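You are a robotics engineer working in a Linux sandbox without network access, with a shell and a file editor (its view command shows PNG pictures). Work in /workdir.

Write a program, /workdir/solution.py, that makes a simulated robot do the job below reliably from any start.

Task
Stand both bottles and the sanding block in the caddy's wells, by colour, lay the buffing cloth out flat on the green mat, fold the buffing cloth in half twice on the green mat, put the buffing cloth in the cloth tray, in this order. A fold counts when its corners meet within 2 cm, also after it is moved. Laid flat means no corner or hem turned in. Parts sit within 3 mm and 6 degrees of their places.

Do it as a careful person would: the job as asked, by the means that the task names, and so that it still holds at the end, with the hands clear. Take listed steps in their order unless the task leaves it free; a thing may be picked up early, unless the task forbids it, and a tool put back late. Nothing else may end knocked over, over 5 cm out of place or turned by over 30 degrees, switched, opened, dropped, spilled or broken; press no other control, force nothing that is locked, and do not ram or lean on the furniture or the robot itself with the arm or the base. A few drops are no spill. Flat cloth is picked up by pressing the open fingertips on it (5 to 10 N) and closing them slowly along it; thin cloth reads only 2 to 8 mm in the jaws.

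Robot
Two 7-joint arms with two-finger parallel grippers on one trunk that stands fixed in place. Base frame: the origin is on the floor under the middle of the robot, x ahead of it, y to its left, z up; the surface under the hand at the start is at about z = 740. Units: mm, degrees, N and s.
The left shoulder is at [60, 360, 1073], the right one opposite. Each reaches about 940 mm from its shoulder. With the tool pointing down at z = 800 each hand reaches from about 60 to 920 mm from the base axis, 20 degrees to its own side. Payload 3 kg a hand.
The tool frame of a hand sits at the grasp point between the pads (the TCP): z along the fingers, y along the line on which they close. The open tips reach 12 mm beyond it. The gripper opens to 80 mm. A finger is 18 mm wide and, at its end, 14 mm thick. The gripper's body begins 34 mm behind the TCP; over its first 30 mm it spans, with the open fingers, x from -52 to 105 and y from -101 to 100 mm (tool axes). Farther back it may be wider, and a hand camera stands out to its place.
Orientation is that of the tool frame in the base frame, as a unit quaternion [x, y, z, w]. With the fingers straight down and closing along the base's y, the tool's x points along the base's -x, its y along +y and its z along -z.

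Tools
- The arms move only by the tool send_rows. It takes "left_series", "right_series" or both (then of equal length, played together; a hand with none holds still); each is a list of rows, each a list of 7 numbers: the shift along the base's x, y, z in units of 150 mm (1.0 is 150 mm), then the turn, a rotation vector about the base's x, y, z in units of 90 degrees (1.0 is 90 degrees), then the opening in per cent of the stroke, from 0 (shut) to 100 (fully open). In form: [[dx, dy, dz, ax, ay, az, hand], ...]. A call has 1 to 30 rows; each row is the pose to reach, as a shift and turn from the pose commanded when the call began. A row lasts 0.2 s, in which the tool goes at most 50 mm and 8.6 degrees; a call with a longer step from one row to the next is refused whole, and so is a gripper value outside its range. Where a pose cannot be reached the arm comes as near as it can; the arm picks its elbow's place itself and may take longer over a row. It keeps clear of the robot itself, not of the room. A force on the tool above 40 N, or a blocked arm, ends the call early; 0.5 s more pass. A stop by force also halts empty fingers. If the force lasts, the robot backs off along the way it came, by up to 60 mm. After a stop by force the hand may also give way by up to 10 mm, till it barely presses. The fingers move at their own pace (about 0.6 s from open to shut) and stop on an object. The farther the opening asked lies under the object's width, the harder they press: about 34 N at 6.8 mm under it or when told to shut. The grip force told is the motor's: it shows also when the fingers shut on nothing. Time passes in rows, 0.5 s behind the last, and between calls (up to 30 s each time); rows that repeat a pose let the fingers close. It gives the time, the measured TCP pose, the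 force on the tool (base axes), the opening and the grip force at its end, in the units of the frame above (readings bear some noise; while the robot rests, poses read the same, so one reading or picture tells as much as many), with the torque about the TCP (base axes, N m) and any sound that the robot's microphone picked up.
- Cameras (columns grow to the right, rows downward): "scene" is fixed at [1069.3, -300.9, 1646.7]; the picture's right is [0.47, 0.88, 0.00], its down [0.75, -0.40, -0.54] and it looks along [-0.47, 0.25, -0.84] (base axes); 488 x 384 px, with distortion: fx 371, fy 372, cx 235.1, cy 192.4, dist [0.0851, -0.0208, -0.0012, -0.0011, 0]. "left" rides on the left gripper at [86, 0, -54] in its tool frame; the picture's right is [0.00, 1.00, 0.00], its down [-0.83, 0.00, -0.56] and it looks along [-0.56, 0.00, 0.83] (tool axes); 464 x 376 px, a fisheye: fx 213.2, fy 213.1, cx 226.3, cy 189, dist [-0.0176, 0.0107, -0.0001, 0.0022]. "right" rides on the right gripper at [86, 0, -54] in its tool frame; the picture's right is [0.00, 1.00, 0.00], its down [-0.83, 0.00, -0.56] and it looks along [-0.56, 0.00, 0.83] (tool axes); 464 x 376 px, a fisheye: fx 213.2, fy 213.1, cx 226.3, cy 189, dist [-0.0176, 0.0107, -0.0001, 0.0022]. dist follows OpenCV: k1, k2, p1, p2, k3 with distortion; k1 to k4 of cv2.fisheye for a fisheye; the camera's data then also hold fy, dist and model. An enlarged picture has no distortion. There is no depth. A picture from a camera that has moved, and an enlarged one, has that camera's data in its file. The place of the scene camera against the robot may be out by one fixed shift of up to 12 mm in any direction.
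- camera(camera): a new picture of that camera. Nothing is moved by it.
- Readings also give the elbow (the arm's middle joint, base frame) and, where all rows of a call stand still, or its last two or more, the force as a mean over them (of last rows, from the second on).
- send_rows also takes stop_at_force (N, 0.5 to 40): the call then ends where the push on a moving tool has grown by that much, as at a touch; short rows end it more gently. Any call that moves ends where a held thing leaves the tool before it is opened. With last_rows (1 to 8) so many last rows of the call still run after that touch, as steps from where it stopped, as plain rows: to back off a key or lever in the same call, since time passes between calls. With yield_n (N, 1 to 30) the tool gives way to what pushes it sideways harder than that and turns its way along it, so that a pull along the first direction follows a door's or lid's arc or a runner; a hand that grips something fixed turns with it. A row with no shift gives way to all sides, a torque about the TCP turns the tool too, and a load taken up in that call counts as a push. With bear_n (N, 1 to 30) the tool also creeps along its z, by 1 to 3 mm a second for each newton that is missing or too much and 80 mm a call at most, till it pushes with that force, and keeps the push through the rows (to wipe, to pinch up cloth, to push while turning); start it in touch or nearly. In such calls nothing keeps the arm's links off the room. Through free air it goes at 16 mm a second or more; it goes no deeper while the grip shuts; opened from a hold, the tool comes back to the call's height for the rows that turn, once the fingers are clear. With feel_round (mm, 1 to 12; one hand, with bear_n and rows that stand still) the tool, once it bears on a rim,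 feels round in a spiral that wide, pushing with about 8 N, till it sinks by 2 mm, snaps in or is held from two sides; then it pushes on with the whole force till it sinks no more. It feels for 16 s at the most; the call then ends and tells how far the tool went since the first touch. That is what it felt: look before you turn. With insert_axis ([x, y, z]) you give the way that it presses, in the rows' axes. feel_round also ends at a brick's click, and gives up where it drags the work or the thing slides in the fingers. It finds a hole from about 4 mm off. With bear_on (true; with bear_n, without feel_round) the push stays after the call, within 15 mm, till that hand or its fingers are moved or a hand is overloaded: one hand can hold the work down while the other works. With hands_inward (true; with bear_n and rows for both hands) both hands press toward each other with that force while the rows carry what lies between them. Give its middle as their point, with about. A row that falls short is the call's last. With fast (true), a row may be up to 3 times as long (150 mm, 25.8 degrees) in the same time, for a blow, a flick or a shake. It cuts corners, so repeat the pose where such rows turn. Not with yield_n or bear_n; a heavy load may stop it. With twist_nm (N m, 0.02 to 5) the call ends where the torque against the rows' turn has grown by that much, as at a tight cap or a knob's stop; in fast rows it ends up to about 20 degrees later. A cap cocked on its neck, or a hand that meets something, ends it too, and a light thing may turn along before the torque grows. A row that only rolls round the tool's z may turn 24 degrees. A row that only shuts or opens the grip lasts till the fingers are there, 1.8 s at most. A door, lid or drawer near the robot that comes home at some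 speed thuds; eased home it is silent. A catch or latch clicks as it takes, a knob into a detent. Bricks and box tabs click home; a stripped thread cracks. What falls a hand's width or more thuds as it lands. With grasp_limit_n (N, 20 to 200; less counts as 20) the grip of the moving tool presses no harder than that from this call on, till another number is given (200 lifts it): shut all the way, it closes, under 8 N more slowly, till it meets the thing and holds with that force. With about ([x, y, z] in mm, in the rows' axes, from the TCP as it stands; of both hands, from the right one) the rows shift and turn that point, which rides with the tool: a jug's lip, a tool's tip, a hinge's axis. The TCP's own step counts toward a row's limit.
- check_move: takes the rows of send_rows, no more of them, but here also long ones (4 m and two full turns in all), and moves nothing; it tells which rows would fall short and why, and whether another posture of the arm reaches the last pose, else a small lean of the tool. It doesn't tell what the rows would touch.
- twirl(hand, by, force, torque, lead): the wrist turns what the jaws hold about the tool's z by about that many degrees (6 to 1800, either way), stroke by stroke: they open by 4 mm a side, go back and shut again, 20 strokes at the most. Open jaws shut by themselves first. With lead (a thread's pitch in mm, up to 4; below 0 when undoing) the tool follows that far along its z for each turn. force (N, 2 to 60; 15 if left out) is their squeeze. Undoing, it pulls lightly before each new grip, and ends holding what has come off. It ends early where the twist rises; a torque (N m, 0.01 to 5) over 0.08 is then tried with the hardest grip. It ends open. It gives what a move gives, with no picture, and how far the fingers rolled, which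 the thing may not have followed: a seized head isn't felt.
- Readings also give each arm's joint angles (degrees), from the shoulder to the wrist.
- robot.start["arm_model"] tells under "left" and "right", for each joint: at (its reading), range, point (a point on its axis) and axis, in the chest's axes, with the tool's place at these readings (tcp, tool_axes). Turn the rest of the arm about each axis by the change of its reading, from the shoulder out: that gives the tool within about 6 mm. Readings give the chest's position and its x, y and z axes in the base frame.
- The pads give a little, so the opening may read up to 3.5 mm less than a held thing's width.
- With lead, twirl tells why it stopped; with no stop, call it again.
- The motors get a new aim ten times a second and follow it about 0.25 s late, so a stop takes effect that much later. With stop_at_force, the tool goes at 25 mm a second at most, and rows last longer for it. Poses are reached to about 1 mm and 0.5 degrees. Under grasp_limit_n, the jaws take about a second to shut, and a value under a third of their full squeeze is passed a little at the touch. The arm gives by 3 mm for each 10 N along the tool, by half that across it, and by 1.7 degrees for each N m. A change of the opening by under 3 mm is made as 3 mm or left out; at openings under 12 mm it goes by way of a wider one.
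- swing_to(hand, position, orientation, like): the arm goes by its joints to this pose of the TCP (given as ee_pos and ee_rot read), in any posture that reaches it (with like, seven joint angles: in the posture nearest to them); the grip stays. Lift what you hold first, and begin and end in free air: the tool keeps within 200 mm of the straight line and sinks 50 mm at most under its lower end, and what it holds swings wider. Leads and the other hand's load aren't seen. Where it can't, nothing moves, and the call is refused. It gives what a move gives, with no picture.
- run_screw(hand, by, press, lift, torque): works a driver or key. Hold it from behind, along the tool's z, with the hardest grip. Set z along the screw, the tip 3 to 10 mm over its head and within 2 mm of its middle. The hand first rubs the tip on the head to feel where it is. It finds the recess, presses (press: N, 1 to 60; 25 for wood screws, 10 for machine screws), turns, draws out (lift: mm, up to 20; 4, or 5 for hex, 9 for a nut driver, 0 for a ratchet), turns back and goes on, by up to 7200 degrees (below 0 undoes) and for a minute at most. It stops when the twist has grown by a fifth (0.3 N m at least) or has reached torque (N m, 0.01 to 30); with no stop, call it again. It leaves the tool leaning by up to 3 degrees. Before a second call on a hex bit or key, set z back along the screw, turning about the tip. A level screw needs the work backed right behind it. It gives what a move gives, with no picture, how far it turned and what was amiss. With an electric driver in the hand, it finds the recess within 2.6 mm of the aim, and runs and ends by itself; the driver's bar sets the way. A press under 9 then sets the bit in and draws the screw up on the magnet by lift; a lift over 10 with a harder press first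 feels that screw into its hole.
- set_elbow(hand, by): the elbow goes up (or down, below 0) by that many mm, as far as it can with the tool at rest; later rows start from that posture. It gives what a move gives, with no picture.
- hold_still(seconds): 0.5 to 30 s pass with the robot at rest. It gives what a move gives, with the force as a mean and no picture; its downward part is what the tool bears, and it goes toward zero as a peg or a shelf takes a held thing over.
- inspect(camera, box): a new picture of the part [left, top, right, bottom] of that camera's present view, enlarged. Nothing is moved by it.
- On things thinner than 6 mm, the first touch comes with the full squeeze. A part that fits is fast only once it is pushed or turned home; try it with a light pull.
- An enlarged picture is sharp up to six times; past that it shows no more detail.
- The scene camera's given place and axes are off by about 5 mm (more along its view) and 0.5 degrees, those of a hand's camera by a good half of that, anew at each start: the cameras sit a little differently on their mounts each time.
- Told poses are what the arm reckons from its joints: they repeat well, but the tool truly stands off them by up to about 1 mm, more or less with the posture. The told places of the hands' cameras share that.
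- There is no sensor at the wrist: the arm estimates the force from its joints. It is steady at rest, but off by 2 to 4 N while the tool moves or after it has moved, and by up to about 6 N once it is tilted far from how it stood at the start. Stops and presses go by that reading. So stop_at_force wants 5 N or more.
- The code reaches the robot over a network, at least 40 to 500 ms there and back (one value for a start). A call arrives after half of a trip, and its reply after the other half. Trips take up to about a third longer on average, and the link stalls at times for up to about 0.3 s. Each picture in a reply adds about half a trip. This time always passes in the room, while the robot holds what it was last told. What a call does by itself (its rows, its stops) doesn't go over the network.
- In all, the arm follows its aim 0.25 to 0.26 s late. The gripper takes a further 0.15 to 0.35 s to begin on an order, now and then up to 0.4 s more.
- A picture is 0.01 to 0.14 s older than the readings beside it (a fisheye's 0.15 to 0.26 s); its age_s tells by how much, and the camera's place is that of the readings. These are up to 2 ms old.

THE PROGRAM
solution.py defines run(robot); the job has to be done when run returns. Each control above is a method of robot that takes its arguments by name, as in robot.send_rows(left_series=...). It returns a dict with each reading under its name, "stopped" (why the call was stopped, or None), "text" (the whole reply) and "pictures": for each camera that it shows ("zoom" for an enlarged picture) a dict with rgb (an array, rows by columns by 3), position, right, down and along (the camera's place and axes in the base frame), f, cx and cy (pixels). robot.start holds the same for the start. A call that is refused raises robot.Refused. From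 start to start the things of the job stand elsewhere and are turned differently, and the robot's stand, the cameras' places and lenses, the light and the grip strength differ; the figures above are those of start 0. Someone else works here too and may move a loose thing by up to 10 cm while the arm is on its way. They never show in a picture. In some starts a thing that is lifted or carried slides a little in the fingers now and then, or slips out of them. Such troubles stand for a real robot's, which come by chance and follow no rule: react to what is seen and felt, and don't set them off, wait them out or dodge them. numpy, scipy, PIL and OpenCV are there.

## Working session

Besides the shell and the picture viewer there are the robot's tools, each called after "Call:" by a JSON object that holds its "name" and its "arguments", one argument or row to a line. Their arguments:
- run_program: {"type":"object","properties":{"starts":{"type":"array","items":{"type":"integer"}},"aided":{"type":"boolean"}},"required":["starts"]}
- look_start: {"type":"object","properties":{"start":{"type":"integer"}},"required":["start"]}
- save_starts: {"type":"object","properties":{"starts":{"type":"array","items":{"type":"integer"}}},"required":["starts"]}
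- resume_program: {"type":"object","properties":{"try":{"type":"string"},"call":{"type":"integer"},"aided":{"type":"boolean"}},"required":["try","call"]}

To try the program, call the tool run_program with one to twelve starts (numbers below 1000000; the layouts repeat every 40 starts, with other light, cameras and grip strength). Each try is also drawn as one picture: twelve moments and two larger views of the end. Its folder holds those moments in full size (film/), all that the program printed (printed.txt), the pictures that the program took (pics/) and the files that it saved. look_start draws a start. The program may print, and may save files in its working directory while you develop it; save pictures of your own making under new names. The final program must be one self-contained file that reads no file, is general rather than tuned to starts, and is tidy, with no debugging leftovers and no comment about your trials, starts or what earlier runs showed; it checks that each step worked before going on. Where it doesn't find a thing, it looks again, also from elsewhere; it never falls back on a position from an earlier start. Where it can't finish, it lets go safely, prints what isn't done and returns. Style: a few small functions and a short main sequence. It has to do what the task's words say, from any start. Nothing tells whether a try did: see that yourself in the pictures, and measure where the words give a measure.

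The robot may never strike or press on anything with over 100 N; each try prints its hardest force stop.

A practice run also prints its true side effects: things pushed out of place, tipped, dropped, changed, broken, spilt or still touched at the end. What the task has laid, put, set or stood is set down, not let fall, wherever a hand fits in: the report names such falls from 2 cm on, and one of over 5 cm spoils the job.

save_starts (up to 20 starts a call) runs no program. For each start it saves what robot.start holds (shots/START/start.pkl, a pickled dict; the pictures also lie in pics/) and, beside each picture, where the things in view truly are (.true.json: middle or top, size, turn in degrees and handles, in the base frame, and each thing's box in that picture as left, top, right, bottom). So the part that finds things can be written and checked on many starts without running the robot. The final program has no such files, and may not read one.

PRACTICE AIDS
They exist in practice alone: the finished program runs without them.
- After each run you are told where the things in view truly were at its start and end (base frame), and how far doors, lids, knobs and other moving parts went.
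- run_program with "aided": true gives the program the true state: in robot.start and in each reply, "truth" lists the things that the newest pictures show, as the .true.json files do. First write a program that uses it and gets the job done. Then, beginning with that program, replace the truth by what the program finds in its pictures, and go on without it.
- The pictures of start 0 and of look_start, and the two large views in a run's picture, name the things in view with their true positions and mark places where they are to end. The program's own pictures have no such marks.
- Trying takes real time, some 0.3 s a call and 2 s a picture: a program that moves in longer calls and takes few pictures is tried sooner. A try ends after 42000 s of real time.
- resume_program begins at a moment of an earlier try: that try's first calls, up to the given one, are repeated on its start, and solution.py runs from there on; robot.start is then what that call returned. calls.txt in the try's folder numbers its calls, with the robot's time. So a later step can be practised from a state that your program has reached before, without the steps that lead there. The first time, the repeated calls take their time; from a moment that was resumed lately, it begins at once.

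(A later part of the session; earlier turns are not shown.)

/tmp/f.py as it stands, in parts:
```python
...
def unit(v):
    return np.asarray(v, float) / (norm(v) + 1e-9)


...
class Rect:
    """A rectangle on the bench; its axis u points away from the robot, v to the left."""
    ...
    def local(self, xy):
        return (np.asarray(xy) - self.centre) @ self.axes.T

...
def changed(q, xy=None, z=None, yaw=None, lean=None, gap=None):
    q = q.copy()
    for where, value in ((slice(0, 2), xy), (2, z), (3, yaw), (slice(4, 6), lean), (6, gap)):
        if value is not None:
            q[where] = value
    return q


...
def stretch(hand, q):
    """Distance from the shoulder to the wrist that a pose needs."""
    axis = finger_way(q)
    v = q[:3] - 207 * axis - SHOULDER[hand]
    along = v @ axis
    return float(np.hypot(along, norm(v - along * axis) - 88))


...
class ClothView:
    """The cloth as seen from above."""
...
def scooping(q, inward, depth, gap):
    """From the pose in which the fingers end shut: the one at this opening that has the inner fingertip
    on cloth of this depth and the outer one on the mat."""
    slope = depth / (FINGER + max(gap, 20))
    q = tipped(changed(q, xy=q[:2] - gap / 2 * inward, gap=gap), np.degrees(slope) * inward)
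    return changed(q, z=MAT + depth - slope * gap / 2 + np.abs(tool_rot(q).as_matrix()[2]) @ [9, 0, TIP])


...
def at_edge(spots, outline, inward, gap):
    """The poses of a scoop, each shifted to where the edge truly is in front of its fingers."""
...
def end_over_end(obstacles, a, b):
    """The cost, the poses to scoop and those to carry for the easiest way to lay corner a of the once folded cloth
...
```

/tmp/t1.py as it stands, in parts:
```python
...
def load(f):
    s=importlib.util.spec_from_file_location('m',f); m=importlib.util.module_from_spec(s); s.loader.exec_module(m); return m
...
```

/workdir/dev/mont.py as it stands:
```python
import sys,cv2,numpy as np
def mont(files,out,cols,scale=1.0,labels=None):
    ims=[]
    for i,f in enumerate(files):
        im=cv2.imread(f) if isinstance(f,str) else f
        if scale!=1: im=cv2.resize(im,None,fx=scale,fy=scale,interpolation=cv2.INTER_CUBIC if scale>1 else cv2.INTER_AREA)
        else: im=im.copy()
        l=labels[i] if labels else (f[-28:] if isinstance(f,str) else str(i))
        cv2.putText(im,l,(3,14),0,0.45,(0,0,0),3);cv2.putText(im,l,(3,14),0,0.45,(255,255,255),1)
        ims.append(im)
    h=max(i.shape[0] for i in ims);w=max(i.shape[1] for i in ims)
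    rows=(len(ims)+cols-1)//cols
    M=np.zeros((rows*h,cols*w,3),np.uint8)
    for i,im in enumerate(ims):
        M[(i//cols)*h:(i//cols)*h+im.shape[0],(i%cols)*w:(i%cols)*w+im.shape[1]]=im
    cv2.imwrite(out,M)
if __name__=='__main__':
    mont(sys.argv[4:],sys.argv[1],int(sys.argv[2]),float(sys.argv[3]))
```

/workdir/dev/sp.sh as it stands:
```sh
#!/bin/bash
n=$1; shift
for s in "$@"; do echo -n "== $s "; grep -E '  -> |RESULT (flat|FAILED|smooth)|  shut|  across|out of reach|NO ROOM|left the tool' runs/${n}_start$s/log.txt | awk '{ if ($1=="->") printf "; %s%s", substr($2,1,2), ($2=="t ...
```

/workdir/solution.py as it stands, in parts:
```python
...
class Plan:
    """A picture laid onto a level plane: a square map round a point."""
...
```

```bash
cd /workdir && sed -n '9,24p' runs/197_start166/log.txt | cut -c1-150; echo ...; sed -n '177,290p' runs/197_start166/log.txt | cut -c1-170
```

```text
close [743.3  43.6 740.  166.5] [744.0, 44.0, 754.0]
   sanding block [602.2 214.4 740.    4.9] 0.99 False
   sealant bottle [872.8  12.7 740.   29.5] 0.75 False
   polish bottle False 0.5 False
p03_wide t 31.4 call 16 []
caddy [742.4  43.5 740.  166.3] 0.73 0.7
p04_close t 35.2 call 18 [[43.9, 31.4, -22.4, 93.6, 15.2, 47.9, -78.9]]
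   seated? sanding block 0.56 0.44 0.67
   seated? sealant bottle 0.6 0.39 0.65
   seated? polish bottle 0.38 0.27 0.57
close [743.3  43.5 740.  166.5] [744.0, 44.0, 754.0]
   sanding block [602.2 214.4 740.    4.9] 0.5 False
p05_wide t 39.1 call 20 []
caddy [743.   43.7 740.  166.3] 0.95 0.75
p06_close t 43.0 call 22 [[42.7, 31.2, -21.2, 93.6, 14.5, 47.8, -78.5]]
   seated? sanding block 0.56 0.44 0.67
...
RESULT shape [149. 293.] 11 10 call 284
settle right [21.5, -35.3, -23.6, 131.8, -13.3, 81.2, 3.7] -> [-9.6, -31.9, 0.5, 132.2, 0.1, 79.5, -9.0] 2.5 None
  call 291 left hand out of reach, approached as far as the arm can: row 1 (row 1: the arm is stretched; short by 0.0 mm and 0.0 degrees)
  pressed [(0.6, 2.9, -0.09), (-1.4, 10.0, -0.32)]
  call 293 left hand out of reach, approached as far as the arm can: row 1 (row 1: the arm is stretched; short by 0.0 mm and 0.0 degrees)
  level left -0.64
  call 295 left hand out of reach, approached as far as the arm can: row 2 (row 2: the arm is stretched; short by 0.0 mm and 0.0 degrees)
  level left 0.51
  call 297 left hand out of reach, approached as far as the arm can: row 2 (row 2: the arm is stretched; short by 0.0 mm and 0.0 degrees)
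  level left 0.04
  level right 0.89
  level right 0.15
  STOP call 301 stopped in row 11 (right hand): the held thing left the tool; the commanded pose is now the measured one
  shut [3.0] call 302
  shut [1.8] call 305
RESULT dropped end 1.8 2.9
settle left [46.9, -45.1, -40.1, 130.5, -27.2, 87.2, 17.6] -> [-18.0, -32.0, 7.1, 132.1, 3.8, 79.6, -12.7] 3.5 None
d29_s t 710.8 call 313 [79.8, 78.0] [[562, -328, 744], [619, -44, 743], [632, -45, 745], [559, -323, 743]] 0.48
  quad [[543, -330], [690, -341], [760, -81], [616, -38]] [148. 285.] 13.6 14.7
RESULT shape [148. 285.] 14 15 call 313
RESULT stripB 2,-13,2 @ 317
  nudge [-11.   7.] [0. 0.] 1.8 -1.1 1.1
RESULT stripA 4,4,-1 et10 eb8 @ 326
RESULT stripB 3,-1,1 @ 330
settle right [-0.8, 31.6, 18.8, 73.7, -8.9, 88.1, 4.7] -> [12.2, 30.8, 0.6, 73.3, -0.2, 88.1, 0.0] 1.7 None
d33_s t 745.5 call 333 [79.8, 79.6] [[562, -328, 744], [619, -44, 743], [621, -41, 744], [559, -323, 743]] 0.48
  quad [[543, -330], [691, -341], [759, -80], [616, -37]] [148. 286.] 13.6 14.8
RESULT shape [148. 286.] 14 15 call 333
  call 336 left hand out of reach, approached as far as the arm can: row 4 (row 4: the arm is stretched; short by 9.0 mm and 0.0 degrees)
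d34_s t 770.4 call 341 [79.8, 78.7] [[562, -328, 744], [619, -44, 743], [621, -41, 744], [559, -323, 743]] 0.48
  quad [[543, -330], [691, -342], [759, -80], [616, -36]] [148. 287.] 13.6 14.7
RESULT shape [148. 287.] 14 15 call 341
RESULT stripB 3,-1,1 @ 345
RESULT stripA 4,4,-1 et10 @ 349
  nudge [2. 6.] [0. 0.] 2.2 -1.1 0.8
RESULT stripA 6,6,0 @ 358
d38_s t 799.9 call 360 [79.8, 80.0] [[562, -328, 743], [619, -44, 743], [621, -41, 744], [557, -321, 743]] 0.48
  quad [[542, -327], [691, -345], [759, -80], [617, -36]] [148. 287.] 13.8 12.0
RESULT shape [148. 287.] 14 12 call 360
  call 363 left hand out of reach, approached as far as the arm can: row 4 (row 4: the arm is stretched; short by 9.0 mm and 0.0 degrees)
RESULT FAILED the second fold was not made real 1037
settle left [23.6, -35.6, -24.9, 131.5, -14.2, 81.8, 5.2] -> [-9.9, -31.7, 0.7, 132.1, 0.5, 79.7, -9.3] 2.7 None
settle right [15.0, -33.6, -18.6, 131.7, -10.4, 80.9, 0.6] -> [-9.6, -31.7, 0.5, 132.2, 0.2, 79.3, -9.1] 1.7 None
tray [-1. -2.] 0
d39_top t 834.9 call 372 [79.8, 78.4] [[562, -328, 743], [619, -44, 743], [621, -41, 744], [557, -321, 743]] 0.48
  quad [[542, -327], [690, -344], [759, -80], [617, -37]] [148. 286.] 13.7 12.2
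  quad [[542, -327], [690, -344], [759, -80], [617, -37]] [148. 286.] 13.7 12.2
  quad [[542, -327], [690, -344], [759, -80], [617, -37]] [148. 286.] 13.7 12.2
  -> tip . [-120.    0.] -30
  pressed [(1.3, 7.4, -0.02)]
  shut [2.6] call 378
settle right [-4.3, 29.6, 21.9, 70.8, -9.9, 89.5, 5.3] -> [10.9, 28.1, 0.4, 71.0, -0.1, 89.0, 0.0] 1.6 None
d40_top t 873.3 call 386 [79.8, 79.7] [[584, 10, 741], [550, -196, 741], [794, -339, 752], [581, -223, 754]] 0.45
  quad [[606, -314], [792, -335], [618, 27], [455, -77]] [180. 341.] 106.3 74.7
  quad [[606, -314], [792, -335], [618, 27], [455, -77]] [180. 341.] 106.3 74.7
  quad [[606, -314], [792, -335], [618, 27], [455, -77]] [180. 341.] 106.3 74.7
  -> slant 292w172 [563. -93.] 80 [-137.  -11.] -142 128 25
  pressed [(1.2, 7.0, -0.01), (-0.5, 6.8, 0.25)]
  depth old 38.0
  shut [0.0, 2.2] call 395
d41_top t 908.9 call 402 [79.7, 80.0] [[579, 6, 741], [550, -194, 741], [795, -338, 749], [581, -226, 752]] 0.45
  quad [[648, -417], [797, -339], [619, 23], [460, -60]] [174. 403.] 121.0 85.2
  quad [[648, -417], [797, -339], [619, 23], [460, -60]] [174. 403.] 121.0 85.2
  quad [[648, -417], [797, -339], [619, 23], [460, -60]] [174. 403.] 121.0 85.2
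  -> tip . [-170.    0.] -30
  pressed [(1.0, 7.3, -0.18)]
  shut [2.7] call 408
d42_top t 939.9 call 416 [79.7, 80.0] [[441, -114, 741], [560, -240, 743], [727, -341, 743], [609, -175, 747]] 0.4
  quad [[418, -133], [732, -350], [812, -233], [537, -78]] [131. 348.] 87.9 60.0
  quad [[418, -133], [732, -350], [812, -233], [537, -78]] [131. 348.] 87.9 60.0
  quad [[418, -133], [732, -350], [812, -233], [537, -78]] [131. 348.] 87.9 60.0
  -> slant 319w83 [ 497. -103.] 10 [-178.  -43.] -38 52 25
  pressed [(-1.0, 4.8, -0.17), (-2.2, 9.0, 0.24)]
  depth old 38.0
  shut [2.7, 2.0] call 425
settle left [-133.5, 45.1, 140.3, 130.5, -26.9, 87.5, 17.2] -> [-10.0, -31.7, 0.8, 132.1, 0.4, 79.7, -9.2] 5.0 None
settle right [103.2, 53.2, -134.6, 129.4, 35.0, 93.2, -43.2] -> [-9.6, -31.8, 0.5, 132.2, 0.3, 79.4, -9.3] 5.2 None
d43_top t 1003.0 call 436 [80.0, 77.7] [[645, -379, 743], [574, -206, 756], [473, -143, 741], [719, -228, 751]] 0.29
  quad [[664, -372], [743, -265], [559, -80], [479, -142]] [116. 278.] 63.4 52.3
  quad [[664, -372], [743, -265], [559, -80], [479, -142]] [116. 278.] 63.4 52.3
  quad [[664, -372], [743, -265], [559, -80], [479, -142]] [116. 278.] 63.4 52.3
  -> tip . [ 0. 50.] 30
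  pressed [(-2.7, 9.9, -0.08)]
  shut [3.0] call 442
d44_top t 1039.3 call 448 [80.0, 80.0] [[667, -254, 743], [733, -172, 771], [977, -98, 745], [738, -233, 764]] 0.31
  quad [[734, -301], [973, -170], [971, -113], [621, -196]] [100. 313.] 42.8 20.8
  quad [[734, -301], [973, -170], [971, -113], [621, -196]] [100. 313.] 42.8 20.8
  quad [[734, -301], [973, -170], [971, -113], [621, -196]] [100. 313.] 42.8 20.8
  -> tip . [-120.    0.] -30
  pressed [(1.2, 6.8, 0.02)]
  shut [3.1] call 454
d45_top t 1071.4 call 460 [80.0, 80.0] [[804, -331, 761], [618, -271, 746], [571, -62, 741], [659, -196, 743]] 0.38
  quad [[729, -375], [811, -323], [589, -31], [542, -147]] [106. 331.] 31.2 27.2
  quad [[729, -375], [811, -323], [589, -31], [542, -147]] [106. 331.] 31.2 27.2
  quad [[729, -375], [811, -323], [589, -31], [542, -147]] [106. 331.] 31.2 27.2
  -> tip . [-170.    0.] -30
  pressed [(-1.2, 7.3, 0.29)]
  shut [2.6] call 466
d46_top t 1103.2 call 472 [80.0, 79.6] [[459, -118, 749], [519, -242, 780], [739, -377, 745], [598, -181, 763]] 0.36
  quad [[436, -197], [728, -402], [798, -289], [474, -121]] [109. 360.] 77.3 52.4
  quad [[436, -197], [728, -402], [798, -289], [474, -121]] [109. 360.] 77.3 52.4
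  quad [[436, -197], [728, -402], [798, -289], [474, -121]] [109. 360.] 77.3 52.4
  -> tip . [ 0. 50.] 30
  pressed [(0.2, 5.8, 0.29)]
  shut [2.3] call 478
d47_top t 1136.7 call 486 [80.0, 80.0] [[974, -107, 758], [766, -157, 743], [648, -342, 747], [762, -214, 743]] 0.43
  quad [[654, -352], [1014, -119], [859, -69], [583, -241]] [139. 377.] 92.4 64.4
  quad [[654, -352], [1014, -119], [859, -69], [583, -241]] [139. 377.] 92.4 64.4
  quad [[654, -352], [1014, -119], [859, -69], [583, -241]] [139. 377.] 92.4 64.4
  -> tip . [-120.    0.] -30
  pressed [(-0.9, 6.1, 0.17)]
  shut [3.1] call 492
d48_top t 1168.6 call 498 [80.0, 80.0] [[554, -38, 754], [587, -190, 744], [771, -352, 752], [617, -178, 743]] 0.39
  quad [[660, -409], [773, -353], [604, -9], [501, -96]] [129. 367.] 96.4 63.5
```

```bash
cd /workdir && rm -f dev/m1.png; cat dev/vtop.py | head -30; python3 dev/vtop.py 197_start166:0:48; dev/sp.sh 197 166 | cut -c1-2500
```

```text
import sys,pickle,glob,os,re;sys.path.insert(0,'dev');sys.path.insert(0,'.')
from mont import mont
import solution as S, numpy as np, cv2
S.log=lambda *a:None
def load(f):
    cam,t,c,m=pickle.load(open(f,'rb')); mat=S.Rect(*m); return S.ClothView(S.Plan(cam,c,275,S.MAT+2),mat),mat,t
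def tile(f,N=250):
    v,mat,t=load(f); p=v.plan; im=p.rgb[:,:,::-1].copy(); px=lambda k:tuple(((np.array(k[:2])-p.origin)/p.grain).astype(int).tolist())
    g=im[:,:,1].astype(float); im[v.mask]=np.clip((g/np.median(g[v.mask])-1)*200+160,0,255)[v.mask][:,None]
    for k in (t['own_corners'] if t else []): cv2.circle(im,px(k),6,(255,0,255) if k[2]>746 else (255,128,0),2)
    im=np.ascontiguousarray(im[40:-40,40:-40].transpose(1,0,2)[::-1,::-1]); return cv2.resize(im,(N,N),interpolation=cv2.INTER_AREA)
def tops(d): return sorted(glob.glob(f'runs/{d}/d*_top.pkl'),key=lambda f:int(re.search(r'/d(\d+)_',f)[1]))
if __name__=='__main__':
    F=[f for a in sys.argv[1:] for f in (tops(a.split(':')[0])[slice(*map(int,a.split(':')[1:])) if ':' in a else slice(None)] if not a.endswith('pkl') else [a])]
    mont([tile(f,int(os.environ.get('N',250))) for f in F],'dev/m1.png',int(os.environ.get('COLS',6)),1,[f[14:-8] for f in F])
== 166 ; ti.L; ti.; sl252w103; SQ72w203[922/92][939/93]<flat>RRRRLRR<FAILED>; ti.; sl292w172(0.0 2.2); ti.; sl319w83; ti.; ti.; ti.; ti.; ti.; sl372w65; ti.LL; ti.(25.2); ti.; ti.LL; ti.L; ti.; ti.; ti.L; ti.; ti.; ti.L; ti.; ti.L; ti.LL; ti.; ti.L; ti.L; ti.(0.0); ti.; ti.L; ti.L; ti.LL; ti.; ti.L; ti.; ti.L; ti.; ti.; ti.; ti.L; ti.L; ti.; ti.L; ti.; ti.<FAILED>; ti.; ti.(0.0); ti.L; ti.L; ti.; ti.L; ti.; ti.LL; ti.L; ti.L; ti.LL; ti.; ti.; ti.LL; ti.L; ti.; ti.LL; ti.; ti.; ti.L; ti.; ti.; ti.; ti.L; ti.L; ti.; ti.; ti.L; ti.LL; ti.; ti.; ti.; ti.L; ti.L; ti.L; ti.LL; ti.(10.7)L; ti.; ti.L; ti.; ti.(8.7)L; ti.LL; ti.; ti.; ti.L<FAILED>
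```

View /workdir/dev/m1.png

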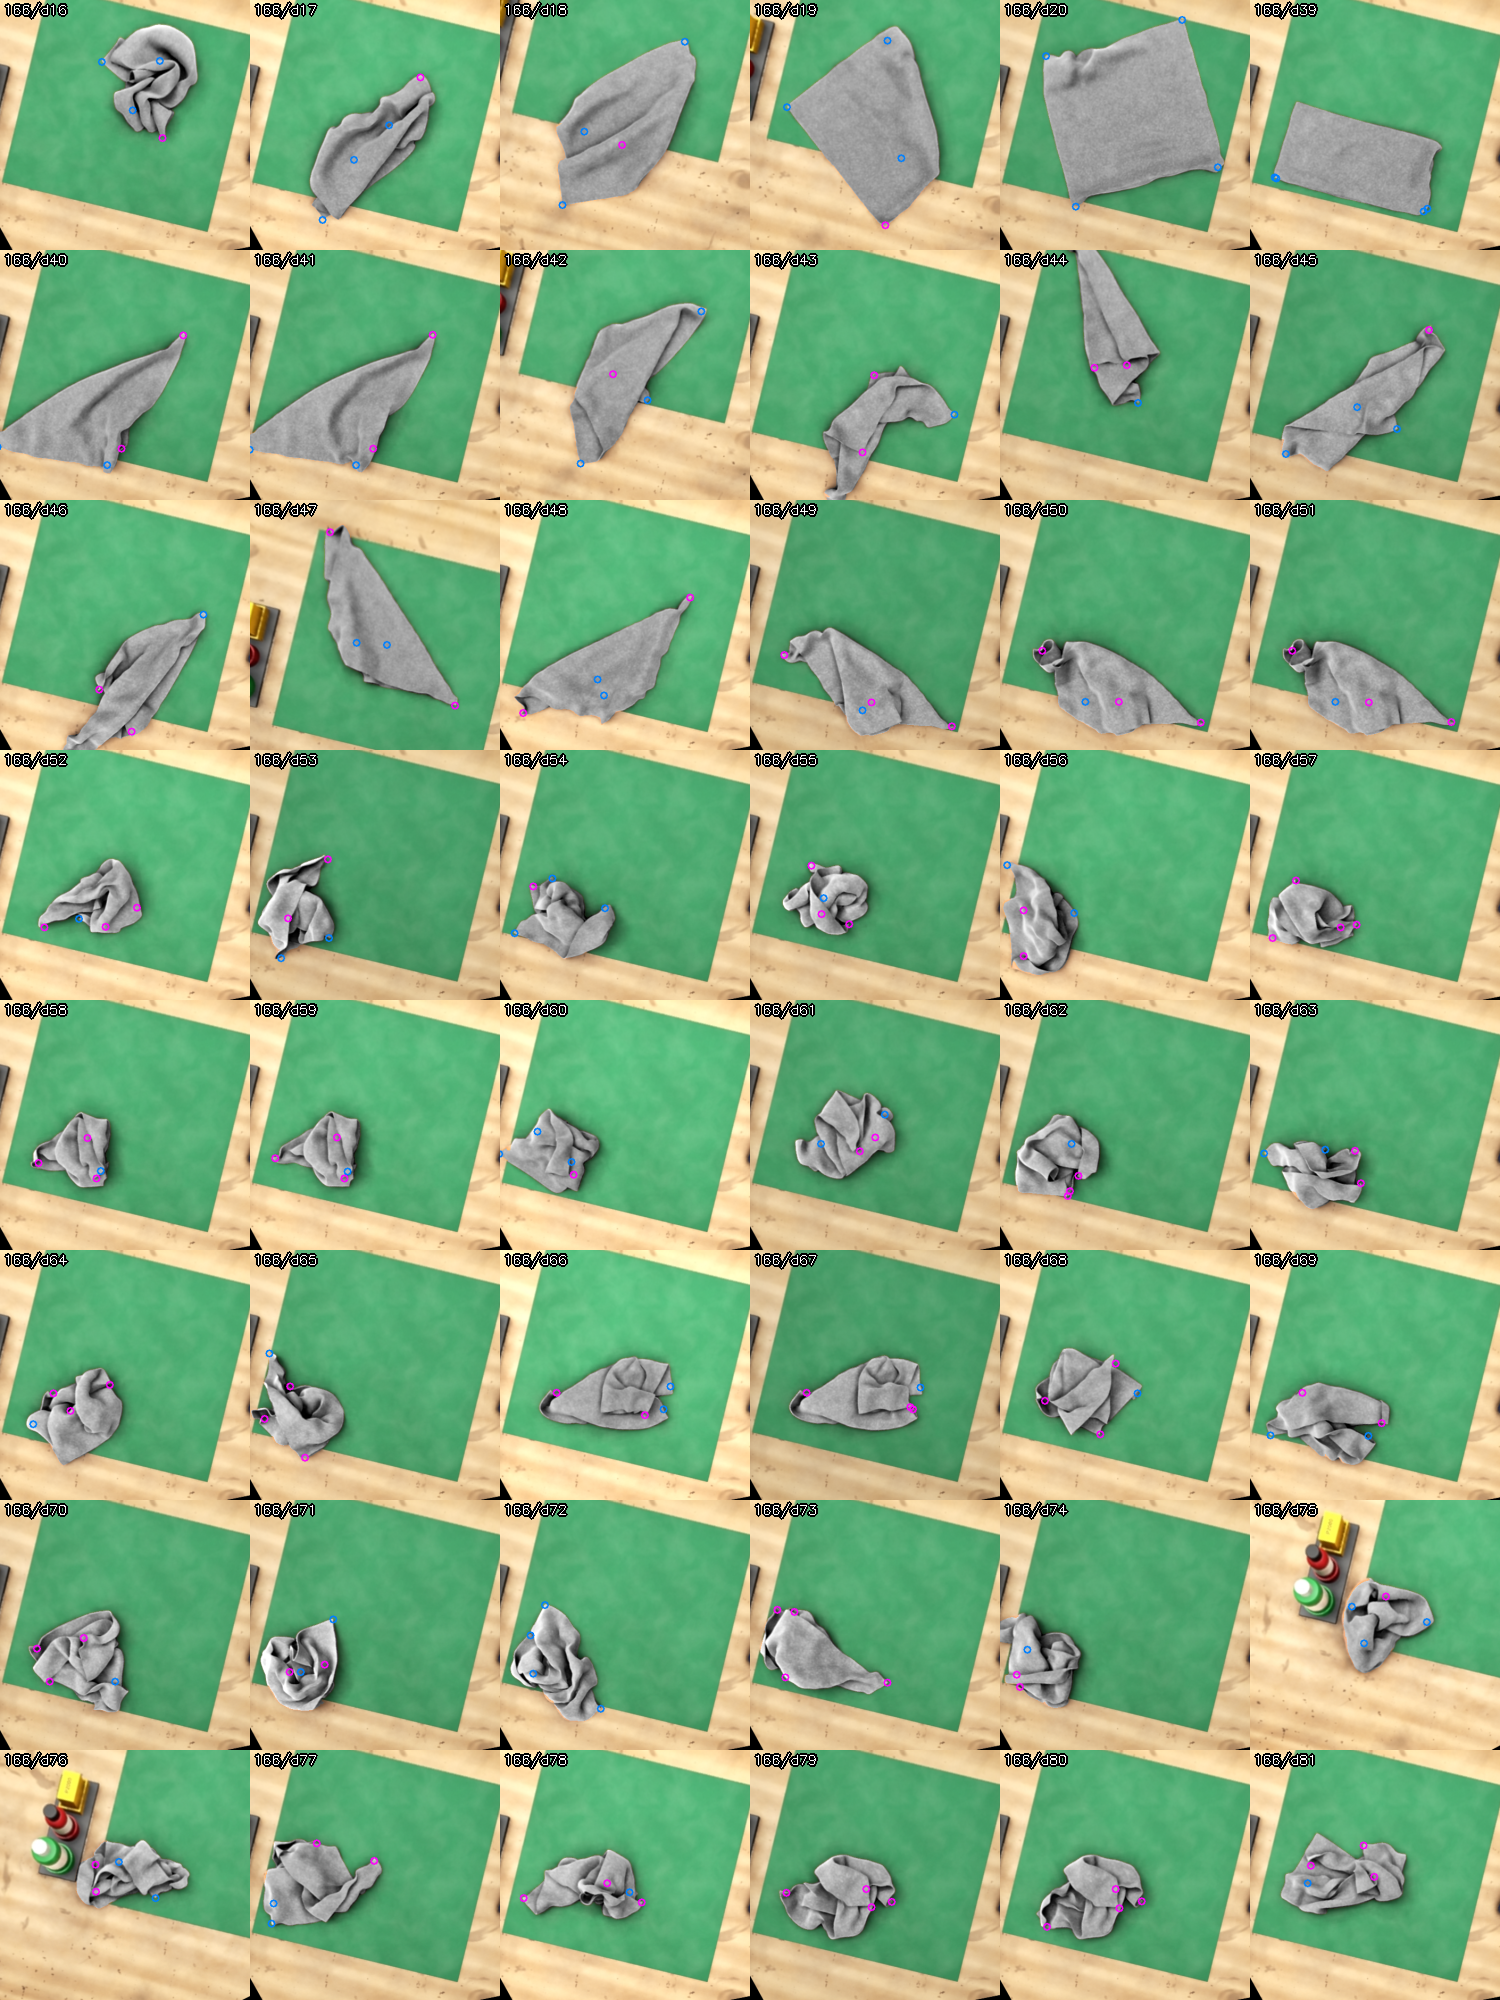

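```bash
cd /workdir && grep -v "quad\|pressed" runs/197_start166/log.txt | sed -n '/^d48_top/,/^d58_top/p' | cut -c1-210
```

```text
d48_top t 1168.6 call 498 [80.0, 80.0] [[554, -38, 754], [587, -190, 744], [771, -352, 752], [617, -178, 743]] 0.39
  -> slant 372w65 [595. -51.] 159 [-180.   23.] 38 128 25
  depth old 38.0
  shut [2.5, 2.3] call 507
d49_top t 1211.8 call 514 [77.5, 80.0] [[663, -59, 755], [559, -206, 742], [529, -374, 752], [574, -223, 760]] 0.34
  -> tip . [-170.    0.] -30
  STOP call 519 stopped in row 8 (right hand): the held thing left the tool; the commanded pose is now the measured one
  shut [3.2] call 520
  STOP call 521 stopped in row 3 (right hand): the force on the tool passed its limit at 46 N (the readings are from after the stop); the commanded pose is now the measured one
settle left [-32.2, -33.8, 18.3, 132.1, 9.8, 80.3, -18.5] -> [-10.0, -31.7, 0.8, 132.1, 0.5, 79.6, -9.5] 1.6 None
  STOP call 525 stopped in row 22 (right hand): the held thing left the tool; the commanded pose is now the measured one
d50_top t 1255.0 call 529 [77.5, 78.0] [[671, -74, 783], [575, -155, 745], [536, -372, 755], [575, -218, 761]] 0.35
  -> tip . [ 0. 50.] 30
  shut [25.2] call 535
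settle right [155.2, -39.3, -124.1, 69.9, -29.4, 93.7, 15.3] -> [11.7, 28.1, -0.7, 71.0, 0.4, 88.8, 0.0] 5.0 None
d51_top t 1301.5 call 542 [77.5, 80.0] [[671, -74, 783], [575, -155, 745], [537, -373, 755], [574, -218, 761]] 0.35
  -> tip . [-120.    0.] -30
  shut [5.2] call 548
  STOP call 549 stopped in row 5 (right hand): the force on the tool passed its limit at 56 N (the readings are from after the stop); the commanded pose is now the measured one
d52_top t 1331.1 call 556 [77.5, 80.0] [[621, -78, 768], [622, -193, 756], [658, -252, 751], [637, -143, 745]] 0.17
  -> tip . [-170.    0.] -30
  STOP call 561 stopped in row 7 (right hand): the held thing left the tool; the commanded pose is now the measured one
  shut [3.6] call 562
  STOP call 563 stopped in row 12 (right hand): the held thing left the tool; the commanded pose is now the measured one
d53_top t 1353.2 call 567 [77.5, 80.0] [[638, -66, 754], [601, -143, 746], [749, -141, 766], [563, -53, 742]] 0.18
  -> tip . [ 0. 50.] 30
  shut [3.4] call 573
  STOP call 574 stopped in row 10 (right hand): the held thing left the tool; the commanded pose is now the measured one
d54_top t 1375.0 call 578 [77.5, 80.0] [[698, -57, 753], [657, -192, 743], [610, -22, 746], [713, -93, 746]] 0.19
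  -> tip . [-120.    0.] -30
  shut [2.3] call 584
  STOP call 585 stopped in row 7 (right hand): the force on the tool passed its limit at 48 N (the readings are from after the stop); the commanded pose is now the measured one
  STOP call 586 stopped in row 3 (right hand): the force on the tool passed its limit at 44 N (the readings are from after the stop); the commanded pose is now the measured one
d55_top t 1410.0 call 592 [77.5, 80.0] [[646, -129, 750], [627, -181, 755], [737, -110, 754], [676, -133, 743]] 0.15
  -> tip . [-170.    0.] -30
  STOP call 595 stopped in row 13 (right hand): the force on the tool changed by as much as was asked; the commanded pose now lies on the row's line, as far along as the tool got
  shut [2.0] call 598
  STOP call 599 stopped in row 14 (right hand): the force on the tool passed its limit at 50 N (the readings are from after the stop); the commanded pose is now the measured one
d56_top t 1436.6 call 603 [77.5, 80.0] [[648, -134, 743], [653, -39, 768], [738, -8, 741], [567, -39, 749]] 0.23
  -> tip . [ 0. 50.] 30
  shut [3.8] call 609
  STOP call 610 stopped in row 12 (right hand): the held thing left the tool; the commanded pose is now the measured one
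settle right [-4.0, 29.7, 21.7, 70.6, -10.1, 89.9, 5.5] -> [11.4, 28.1, -0.2, 71.0, -0.1, 88.9, 0.0] 1.5 None
d57_top t 1462.5 call 615 [77.5, 80.0] [[709, -81, 749], [621, -165, 747], [626, -195, 747], [601, -37, 765]] 0.16
  -> tip . [-120.    0.] -30
  STOP call 618 stopped in row 12 (right hand): the force on the tool changed by as much as was asked; the commanded pose now lies on the row's line, as far along as the tool got
  shut [6.2] call 621
  STOP call 622 stopped in row 27 (right hand): the force on the tool passed its limit at 45 N (the readings are from after the stop); the commanded pose is now the measured one
d58_top t 1504.2 call 629 [77.5, 79.7] [[648, -67, 775], [633, -184, 743], [619, -176, 796], [695, -159, 756]] 0.15
```

```bash
cd /workdir && sed -n '/^d48_top/,/^d50_top/p' runs/197_start166/log.txt | grep pressed; sed -n '503,524p' runs/197_start166/calls.txt | cut -c1-200; for f in runs/1[6-9]*/log.txt; do n=$(grep -c "passed its limit" $f); [ $n -gt 0 ] && echo -n "$f:$n "; done; ls runs/1[6-9]*/log.txt | wc -l; rm -f dev/m1.png; python3 - <<'E'
import sys,pickle;sys.path.insert(0,'.')
import solution as S,cv2,numpy as np
ims=[]
for n in (48,49,50,58,66,79):
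    cam,t,c,m=pickle.load(open(f'runs/197_start166/d{n}_top.pkl','rb'))
    p=S.Plan(cam,(650,-65),90,S.MAT+2,0.4); ims.append(p.rgb[:,:,::-1].transpose(1,0,2)[::-1,::-1]); print(n,{k:v for k,v in t.items() if k not in('own_corners','name','box')})
cv2.imwrite('dev/m1.png',np.vstack([np.hstack(ims[:3]),np.hstack(ims[3:])]))
E
```

```text
  pressed [(-1.6, 5.5, -0.17), (-0.9, 6.6, -0.45)]
  pressed [(0.7, 7.5, -0.32)]
503 1185.8 s send_rows
504 1187.0 s send_rows
505 1188.1 s send_rows
506 1190.0 s send_rows
507 1191.9 s send_rows
508 1197.2 s send_rows
509 1201.2 s send_rows
510 1202.7 s send_rows
511 1204.4 s send_rows
512 1208.9 s send_rows
513 1211.8 s send_rows
514 1212.0 s inspect
515 1218.4 s send_rows
516 1220.3 s send_rows
517 1223.5 s send_rows
518 1224.7 s send_rows
519 1229.1 s send_rows
520 1231.0 s send_rows
521 1232.4 s send_rows
522 1237.3 s send_rows
523 1238.6 s send_rows
524 1240.2 s swing_to
runs/163_start0/log.txt:1 runs/163_start1/log.txt:1 runs/163_start12/log.txt:1 runs/163_start14/log.txt:2 runs/163_start16/log.txt:1 runs/163_start2/log.txt:2 runs/163_start5/log.txt:1 runs/163_start6/log.txt:2 runs/163_start8/log.txt:1 runs/165_start0/log.txt:1 runs/166_start0/log.txt:2 runs/167_start0/log.txt:2 runs/170_start10/log.txt:1 runs/170_start13/log.txt:1 runs/170_start18/log.txt:1 runs/170_start19/log.txt:1 runs/170_start3/log.txt:1 runs/170_start40/log.txt:1 runs/170_start7/log.txt:1 runs/170_start9/log.txt:2 runs/171_start0/log.txt:1 runs/172_start10/log.txt:2 runs/172_start2/log.txt:1 runs/172_start6/log.txt:3 runs/172_start8/log.txt:15 runs/172_start9/log.txt:1 runs/176_start10/log.txt:1 runs/176_start14/log.txt:1 runs/177_start0/log.txt:1 runs/178_start0/log.txt:1 runs/179_start42/log.txt:2 runs/179_start47/log.txt:3 runs/179_start49/log.txt:1 runs/179_start50/log.txt:3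 runs/179_start57/log.txt:1 runs/179_start80/log.txt:1 runs/179_start81/log.txt:1 runs/183_start17/log.txt:1 runs/184_start17/log.txt:1 runs/185_start44/log.txt:1 runs/185_start49/log.txt:3 runs/185_start50/log.txt:1 runs/185_start55/log.txt:1 runs/185_start59/log.txt:4 runs/186_start82/log.txt:1 runs/186_start83/log.txt:2 runs/186_start86/log.txt:4 runs/186_start88/log.txt:2 runs/186_start90/log.txt:4 runs/186_start92/log.txt:3 runs/186_start95/log.txt:5 runs/186_start96/log.txt:1 runs/186_start97/log.txt:3 runs/194_start0/log.txt:1 runs/195_start124/log.txt:3 runs/195_start90/log.txt:1 runs/197_start160/log.txt:1 runs/197_start162/log.txt:2 runs/197_start166/log.txt:56 runs/197_start178/log.txt:2 runs/197_start179/log.txt:4 151
48 {'centre': [631.0, -197.0, 752.0], 'corners': [[554.0, -38.0, 754.0], [771.0, -352.0, 752.0], [771.0, -352.0, 752.0], [587.0, -26.0, 752.0]], 'top_z': 771.0, 'lies_open': 0.39}
49 {'centre': [606.0, -206.0, 755.0], 'corners': [[518.0, -216.0, 755.0], [529.0, -374.0, 752.0], [710.0, -149.0, 762.0], [663.0, -59.0, 755.0]], 'top_z': 786.0, 'lies_open': 0.34}
50 {'centre': [603.0, -195.0, 755.0], 'corners': [[536.0, -372.0, 755.0], [536.0, -372.0, 755.0], [683.0, -88.0, 773.0], [651.0, -71.0, 765.0]], 'top_z': 786.0, 'lies_open': 0.35}
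58 {'centre': [665.0, -156.0, 764.0], 'corners': [[640.0, -64.0, 763.0], [605.0, -188.0, 749.0], [719.0, -201.0, 743.0], [679.0, -76.0, 758.0]], 'top_z': 806.0, 'lies_open': 0.15}
66 {'centre': [682.0, -216.0, 757.0], 'corners': [[641.0, -86.0, 759.0], [640.0, -307.0, 758.0], [736.0, -309.0, 753.0], [686.0, -101.0, 777.0]], 'top_z': 795.0, 'lies_open': 0.26}
79 {'centre': [684.0, -175.0, 761.0], 'corners': [[601.0, -152.0, 766.0], [685.0, -264.0, 777.0], [753.0, -177.0, 749.0], [686.0, -63.0, 774.0]], 'top_z': 798.0, 'lies_open': 0.24}
```

View /workdir/dev/m1.png

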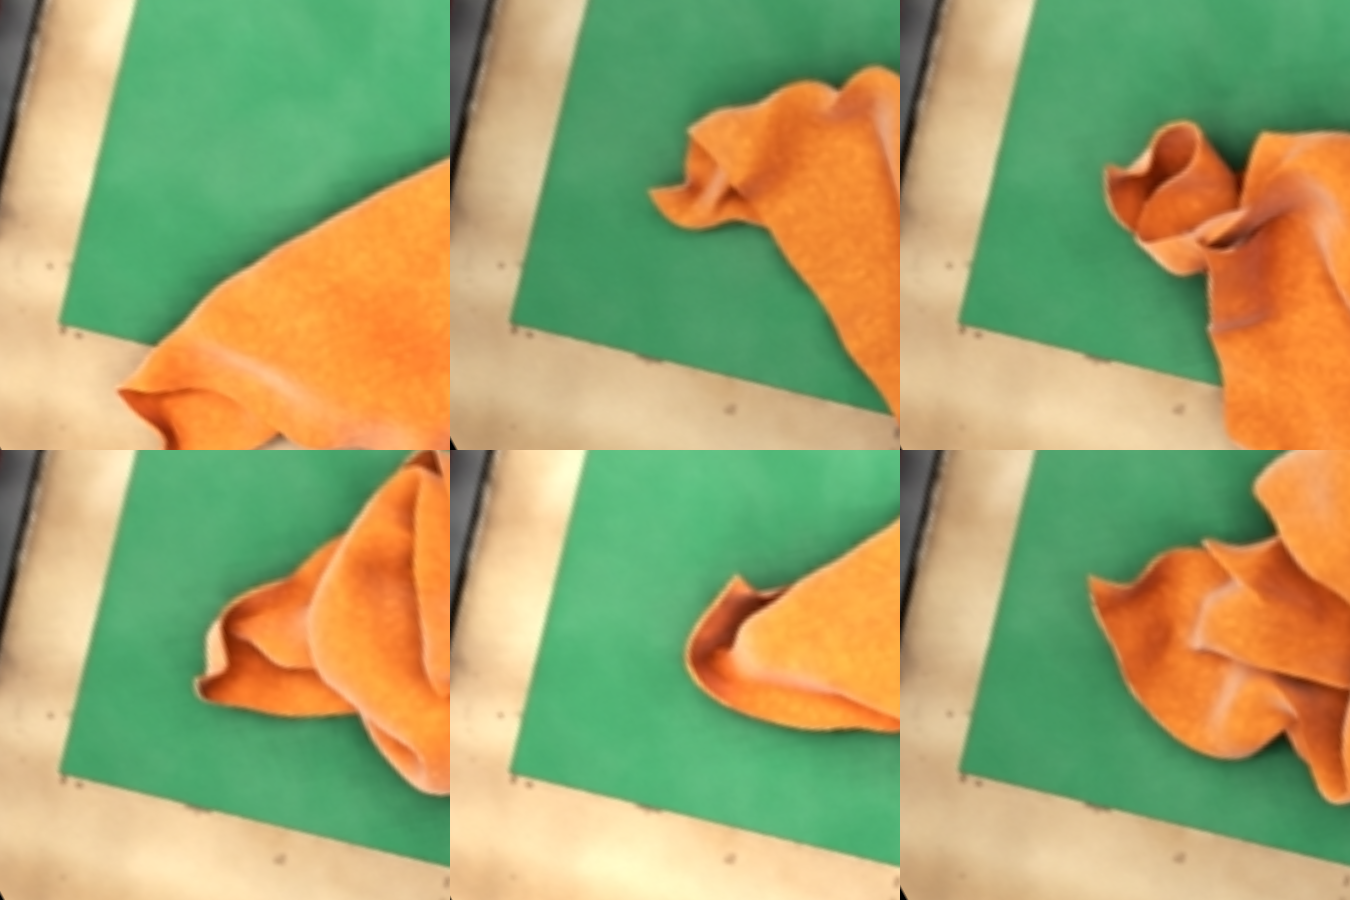

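```bash
cd /workdir && cat dev/y2.py; python3 dev/final.py /tmp/f.py >/dev/null; cat > dev/z4.py <<'E'
import sys,pickle;sys.path.insert(0,'/tmp')
import f as S,numpy as np,glob
for n in (28,33):
    cam,t,c,m=pickle.load(open(glob.glob(f'runs/197_start166/d{n}_s.pkl')[0],'rb')); mat=S.Rect(*m)
    v=S.ClothView(S.Plan(cam,c,220,S.MAT+2),mat); C=np.array(t['own_corners'])[:,:2]; a,b=C[3],C[1]
    cost,spots,path=S.end_over_end(S.NOTHING,a,b); inward=S.unit(b-a)
    sp=S.at_edge(spots,v.outline,inward,S.END_GAP)
    print(m,cost,a,b,mat.local(a),mat.local(b))
    for h in sp:
        q=sp[h]; q2=S.changed(q,xy=q[:2]-12*inward)
        print(h,spots[h].round(),q.round(),[round(S.stretch(h,S.scooping(k,inward,S.END_DEPTH,S.END_GAP))) for k in (spots[h],q,q2)])
E
python3 dev/z4.py
```

```text
import sys,pickle,glob,json,numpy as np,importlib.util
s=importlib.util.spec_from_file_location('m','/tmp/f.py'); S=importlib.util.module_from_spec(s); s.loader.exec_module(S)
from multiprocessing import Pool
def layout(n):
    T={}
    for f in glob.glob(f'shots/{n}/pics/*.true.json'):
        J=json.load(open(f))
        for t in (J if isinstance(J,list) else J.get('things',J)): T[t['name']+('_top' if 'top' in t else '')]=t
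    m,t=T['green mat_top'],T['cloth tray_top']; mat=S.Rect(m['top'],S.wrap(m['yaw'],90),S.MAT_SIZE); tray=S.Rect(t['top'],t['yaw'],(210,210))
    return mat,tray
def obst(mat,tray):
    sd=-np.sign(mat.local(tray.centre)[1]); caddy=np.array([*mat.at(-70*sd,270*sd),740,mat.angle+90+90*sd]); parts=S.make_parts()
    P=[S.put(p.shape.skin,p.seat(caddy)) for p in parts]+[S.put(p.sleeve[1::2],caddy) for p in parts]
    P.append([[*tray.at(*p),765] for t in np.linspace(-105,105,15) for e in (-105,105) for p in ((t,e),(e,t))])
    return np.vstack(P),int(-sd)
def one(n):
    mat,tray=layout(n); O,side=obst(mat,tray); start,angle=S.place_for_folds(mat,O,side); end=side*S.HALF*S.way(angle)
    cost,spots,path=S.end_over_end(O,start+end,start-end); inward=S.unit(-end)
    sc={h:S.scooping(q,inward,1.9,45) for h,q in spots.items()}; z=S.zigzag(start-end/25,angle,[(S.LANDING,22)])[0]
    near=min(S.HANDS,key=lambda h:S.norm(spots[h][:2]-start-end))
    return f'{n} mat{mat.centre.round().astype(int)} {mat.angle:.0f} side{side} place{mat.local(start).round().astype(int)} turn{side*(angle-90-mat.angle):.0f} c{cost:.0f} near {near[0]} stretch{max(S.stretch(h,q) for h,q in sc.items()):.0f} lean{[round(S.norm(q[4:6])) for q in sc.values()]} clr scoop{min(S.clearance(q,O) for q in sc.values()):.0f} land{min(S.clearance(q,O) for q in path[-1].values()):.0f} f1 {min(S.clearance(q,O) for q in z.values()):.0f} cross{abs(S.wrap(S.heading(sc["left"]-sc["right"])-90)):.0f}'
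if __name__=='__main__':
    for l in Pool(2).map(one,[int(a) for a in sys.argv[1:]] or range(20)): print(l)
(array([ 748.32563241, -236.45104825]), np.float64(-13.540041949749428), array([380., 400.])) 122.17242922239747 [ 546. -307.] [619. -41.] [-180.1850388  -115.95761259] [-171.49117466  159.74044095]
left [ 586. -276.  759.  -15.   28.   -8.    0.] [ 582. -290.  759.  -15.   28.   -8.    0.] [700, 709, 717]
right [ 682. -303.  759.  165.  -14.    4.    0.] [ 679. -313.  759.  165.  -14.    4.    0.] [588, 586, 583]
(array([ 748.32563241, -236.45104825]), np.float64(-13.540041949749428), array([380., 400.])) 545.1419704064965 [ 559. -323.] [619. -44.] [-163.80035605 -128.46929398] [-170.78880008  156.82382134]
left [ 597. -290.  759.  -12.   28.   -6.    0.] [ 595. -297.  759.  -12.   28.   -6.    0.] [721, 726, 734]
right [ 695. -311.  759.  168.  -15.    3.    0.] [ 693. -318.  759.  168.  -15.    3.    0.] [603, 602, 599]
```

```bash
cd /workdir && OMP_NUM_THREADS=1 python3 dev/y2.py; for s in 176 178; do grep "RESULT" runs/197_start$s/log.txt | cut -c8-100 | head -16 | tr '\n' ';'; echo; done; dev/sp.sh 197 176 178 | cut -c1-1500
```

```text
0 mat[609 -15] 0 side1 place[-154    8] turn6 c91 near r stretch549 lean[22, 22] clr scoop23 land56 f1 57 cross84
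1 mat[676  40] 0 side-1 place[-139   -8] turn12 c197 near l stretch610 lean[22, 22] clr scoop13 land16 f1 48 cross78
2 mat[634  75] 2 side1 place[-139   -8] turn12 c70 near r stretch583 lean[22, 22] clr scoop13 land56 f1 55 cross76
3 mat[650 -18] 3 side1 place[-154    8] turn6 c119 near r stretch579 lean[22, 22] clr scoop23 land48 f1 57 cross81
4 mat[695 -17] -4 side-1 place[-167  -24] turn6 c126 near l stretch592 lean[22, 22] clr scoop12 land48 f1 47 cross80
5 mat[686  50] -4 side1 place[-125  -24] turn18 c155 near r stretch607 lean[22, 22] clr scoop13 land32 f1 40 cross76
6 mat[ 748 -235] -14 side-1 place[-181   24] turn-0 c134 near l stretch702 lean[29, 15] clr scoop9 land21 f1 6 cross76
7 mat[705  66] 6 side1 place[-139    8] turn12 c115 near r stretch613 lean[22, 22] clr scoop19 land36 f1 57 cross72
8 mat[728 127] 10 side-1 place[-181    8] turn-0 c171 near r stretch702 lean[15, 29] clr scoop9 land36 f1 22 cross80
9 mat[695 104] 8 side-1 place[-181    8] turn-0 c108 near r stretch701 lean[22, 22] clr scoop21 land36 f1 22 cross82
10 mat[627  96] -3 side1 place[-125  -24] turn18 c62 near r stretch597 lean[22, 22] clr scoop14 land56 f1 40 cross75
11 mat[698 151] -2 side1 place[-110  -24] turn24 c86 near r stretch672 lean[22, 22] clr scoop23 land44 f1 39 cross68
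12 mat[680   2] 2 side-1 place[-125    8] turn18 c172 near l stretch604 lean[22, 22] clr scoop13 land20 f1 46 cross74
13 mat[638  34] -2 side1 place[-139   -8] turn12 c84 near r stretch568 lean[22, 22] clr scoop23 land56 f1 55 cross80
14 mat[709 166] -9 side1 place[-123  -40] turn24 c124 near r stretch695 lean[22, 22] clr scoop23 land43 f1 28 cross75
15 mat[724  32] 8 side1 place[-139    8] turn12 c192 near r stretch612 lean[22, 22] clr scoop13 land9 f1 57 cross70
16 mat[739 107] 11 side-1 place[-181   24] turn-0 c207 near r stretch695 lean[9, 29] clr scoop9 land21 f1 6 cross79
17 mat[ 688 -132] -5 side-1 place[-125    8] turn18 c61 near l stretch643 lean[22, 22] clr scoop13 land47 f1 46 cross67
18 mat[653  34] 7 side1 place[-154    8] turn6 c89 near r stretch557 lean[22, 22] clr scoop13 land56 f1 57 cross77
19 mat[613  19] -1 side1 place[-125   -8] turn18 c83 near r stretch534 lean[22, 22] clr scoop18 land56 f1 54 cross73
smooth 1 curl 0.21 area 0.985 7 10 0.96 758.0 d19 @ 172;smooth 0 curl 0.18 area 0.961 6 4 0.95 758.0 d20 @ 180;flat [293. 295.] 8 6 0.97 754.0 call 202 real 679;shape [154. 299.] 3 4 call 264;stripB -0,-20,3 @ 268;stripA 5,-14,2 @ 278;stripB 4,-3,3 @ 288;stripA 12,10,5 @ 293;shape [151. 301.] 8 6 call 296;shape [151. 301.] 8 6 call 304;stripB 4,-3,3 @ 308;stripA 12,10,5 @ 313;shape [151. 301.] 8 6 call 316;shape [151. 300.] 8 6 call 325;stripB 4,-3,3 @ 329;stripA 12,10,5 @ 334;
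smooth 4 curl 0.45 area 0.982 8 6 0.97 758.0 d31 @ 388;smooth 1 curl 0.36 area 0.979 14 9 0.96 756.0 d32 @ 418;smooth 1 curl 0.22 area 0.997 14 9 0.97 752.0 d33 @ 430;smooth 0 curl 0.19 area 0.989 14 9 0.97 752.0 d34 @ 438;smooth 4 curl 0.36 area 0.979 14 11 0.95 760.0 d35 @ 456;smooth 4 curl 0.45 area 0.959 13 9 0.92 756.0 d36 @ 486;smooth 3 curl 0.41 area 0.993 14 9 0.96 755.0 d37 @ 512;flat [290. 292.] 6 4 0.95 753.0 call 536 real 1832;shape [151. 286.] 11 10 call 600;stripB 2,-10,-2 @ 605;stripA 2,-2,6 @ 615;stripB 6,-5,1 @ 625;stripA 13,8,1 @ 630;shape [150. 289.] 13 10 call 632;shut 4,-6,2 -241,-8,41 -245,-12,36;up 4,-6,2 -142,-7,103 -143,-11,101;
== 176 ; ti.; ti.; ti.; ti.L; ti.; sl323w141; SQ184w200[985/96][961/95]<flat>LRRR<FAILED>; ti.; sl330w141; ti.; ti.; sl196w162(9.8 2.3); SQ153w208[961/93][989/95][993/97]; SQ161w212[989/96][987/97]R[986/97]; sl191w204; SQ65w194[977/95][978/95]<flat>L
== 178 ; ti.(10.5); ti.; sl299w79L; SQ78w200; sl166w172; ti.; sl260w80L; sl362w98L; sl295w131; ti.L; SQ200w211L(6.3 10.1); ti.; sl383w191; SQ163w189; SQ148w189L; ti.(12.6); sl373w83; sl142w237(2.1 9.8); SQ21w206[982/97][979/96][997/97][989/97]; SQ45w201[979/95][959/92][993/96]<flat>L(10.1)
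```

```bash
cd /workdir && sed -n '/call 296/,/FAILED/p' runs/197_start176/log.txt | grep -v "quad\|RESULT strip" | cut -c1-220 | head -20; grep -l "out of reach" runs/19[0-7]*/log.txt | while read f; do echo $f $(grep "out of reach" $f | grep -v "short by 0.0 mm" | wc -l); done | grep -v " 0$" | tr '\n' ' '
```

```text
d27_s t 692.9 call 296 [79.6, 80.0] [[605, -80, 746], [525, 199, 743], [527, 204, 746], [592, -71, 751]] 0.51
RESULT shape [151. 301.] 8 6 call 296
  call 299 left hand out of reach, approached as far as the arm can: row 5 (row 5: the arm is stretched; short by 9.0 mm and 0.0 degrees)
d28_s t 715.2 call 304 [78.4, 80.0] [[605, -80, 746], [525, 199, 743], [527, 204, 746], [592, -71, 751]] 0.51
RESULT shape [151. 301.] 8 6 call 304
d31_s t 733.7 call 316 [78.4, 80.0] [[605, -80, 746], [525, 199, 743], [527, 204, 746], [592, -71, 751]] 0.51
RESULT shape [151. 301.] 8 6 call 316
  call 319 left hand out of reach, approached as far as the arm can: row 5 (row 5: the arm is stretched; short by 27.0 mm and 0.0 degrees)
settle left [10.2, 40.3, 22.3, 60.5, -13.4, 93.7, 6.1] -> [22.4, 38.6, 1.8, 60.6, -1.1, 92.8, 0.5] 2.3 None
d32_s t 762.5 call 325 [79.6, 80.0] [[605, -80, 746], [525, 199, 743], [527, 204, 746], [592, -71, 751]] 0.51
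RESULT shape [151. 300.] 8 6 call 325
d35_s t 781.9 call 337 [79.6, 80.0] [[605, -80, 746], [525, 199, 743], [527, 204, 746], [592, -71, 751]] 0.51
RESULT shape [151. 301.] 8 6 call 337
  call 340 left hand out of reach, approached as far as the arm can: row 5 (row 5: the arm is stretched; short by 18.0 mm and 0.0 degrees)
RESULT FAILED the second fold was not made real 1060
runs/195_start121/log.txt 1 runs/195_start132/log.txt 2 runs/197_start166/log.txt 2 runs/197_start176/log.txt 4 
```

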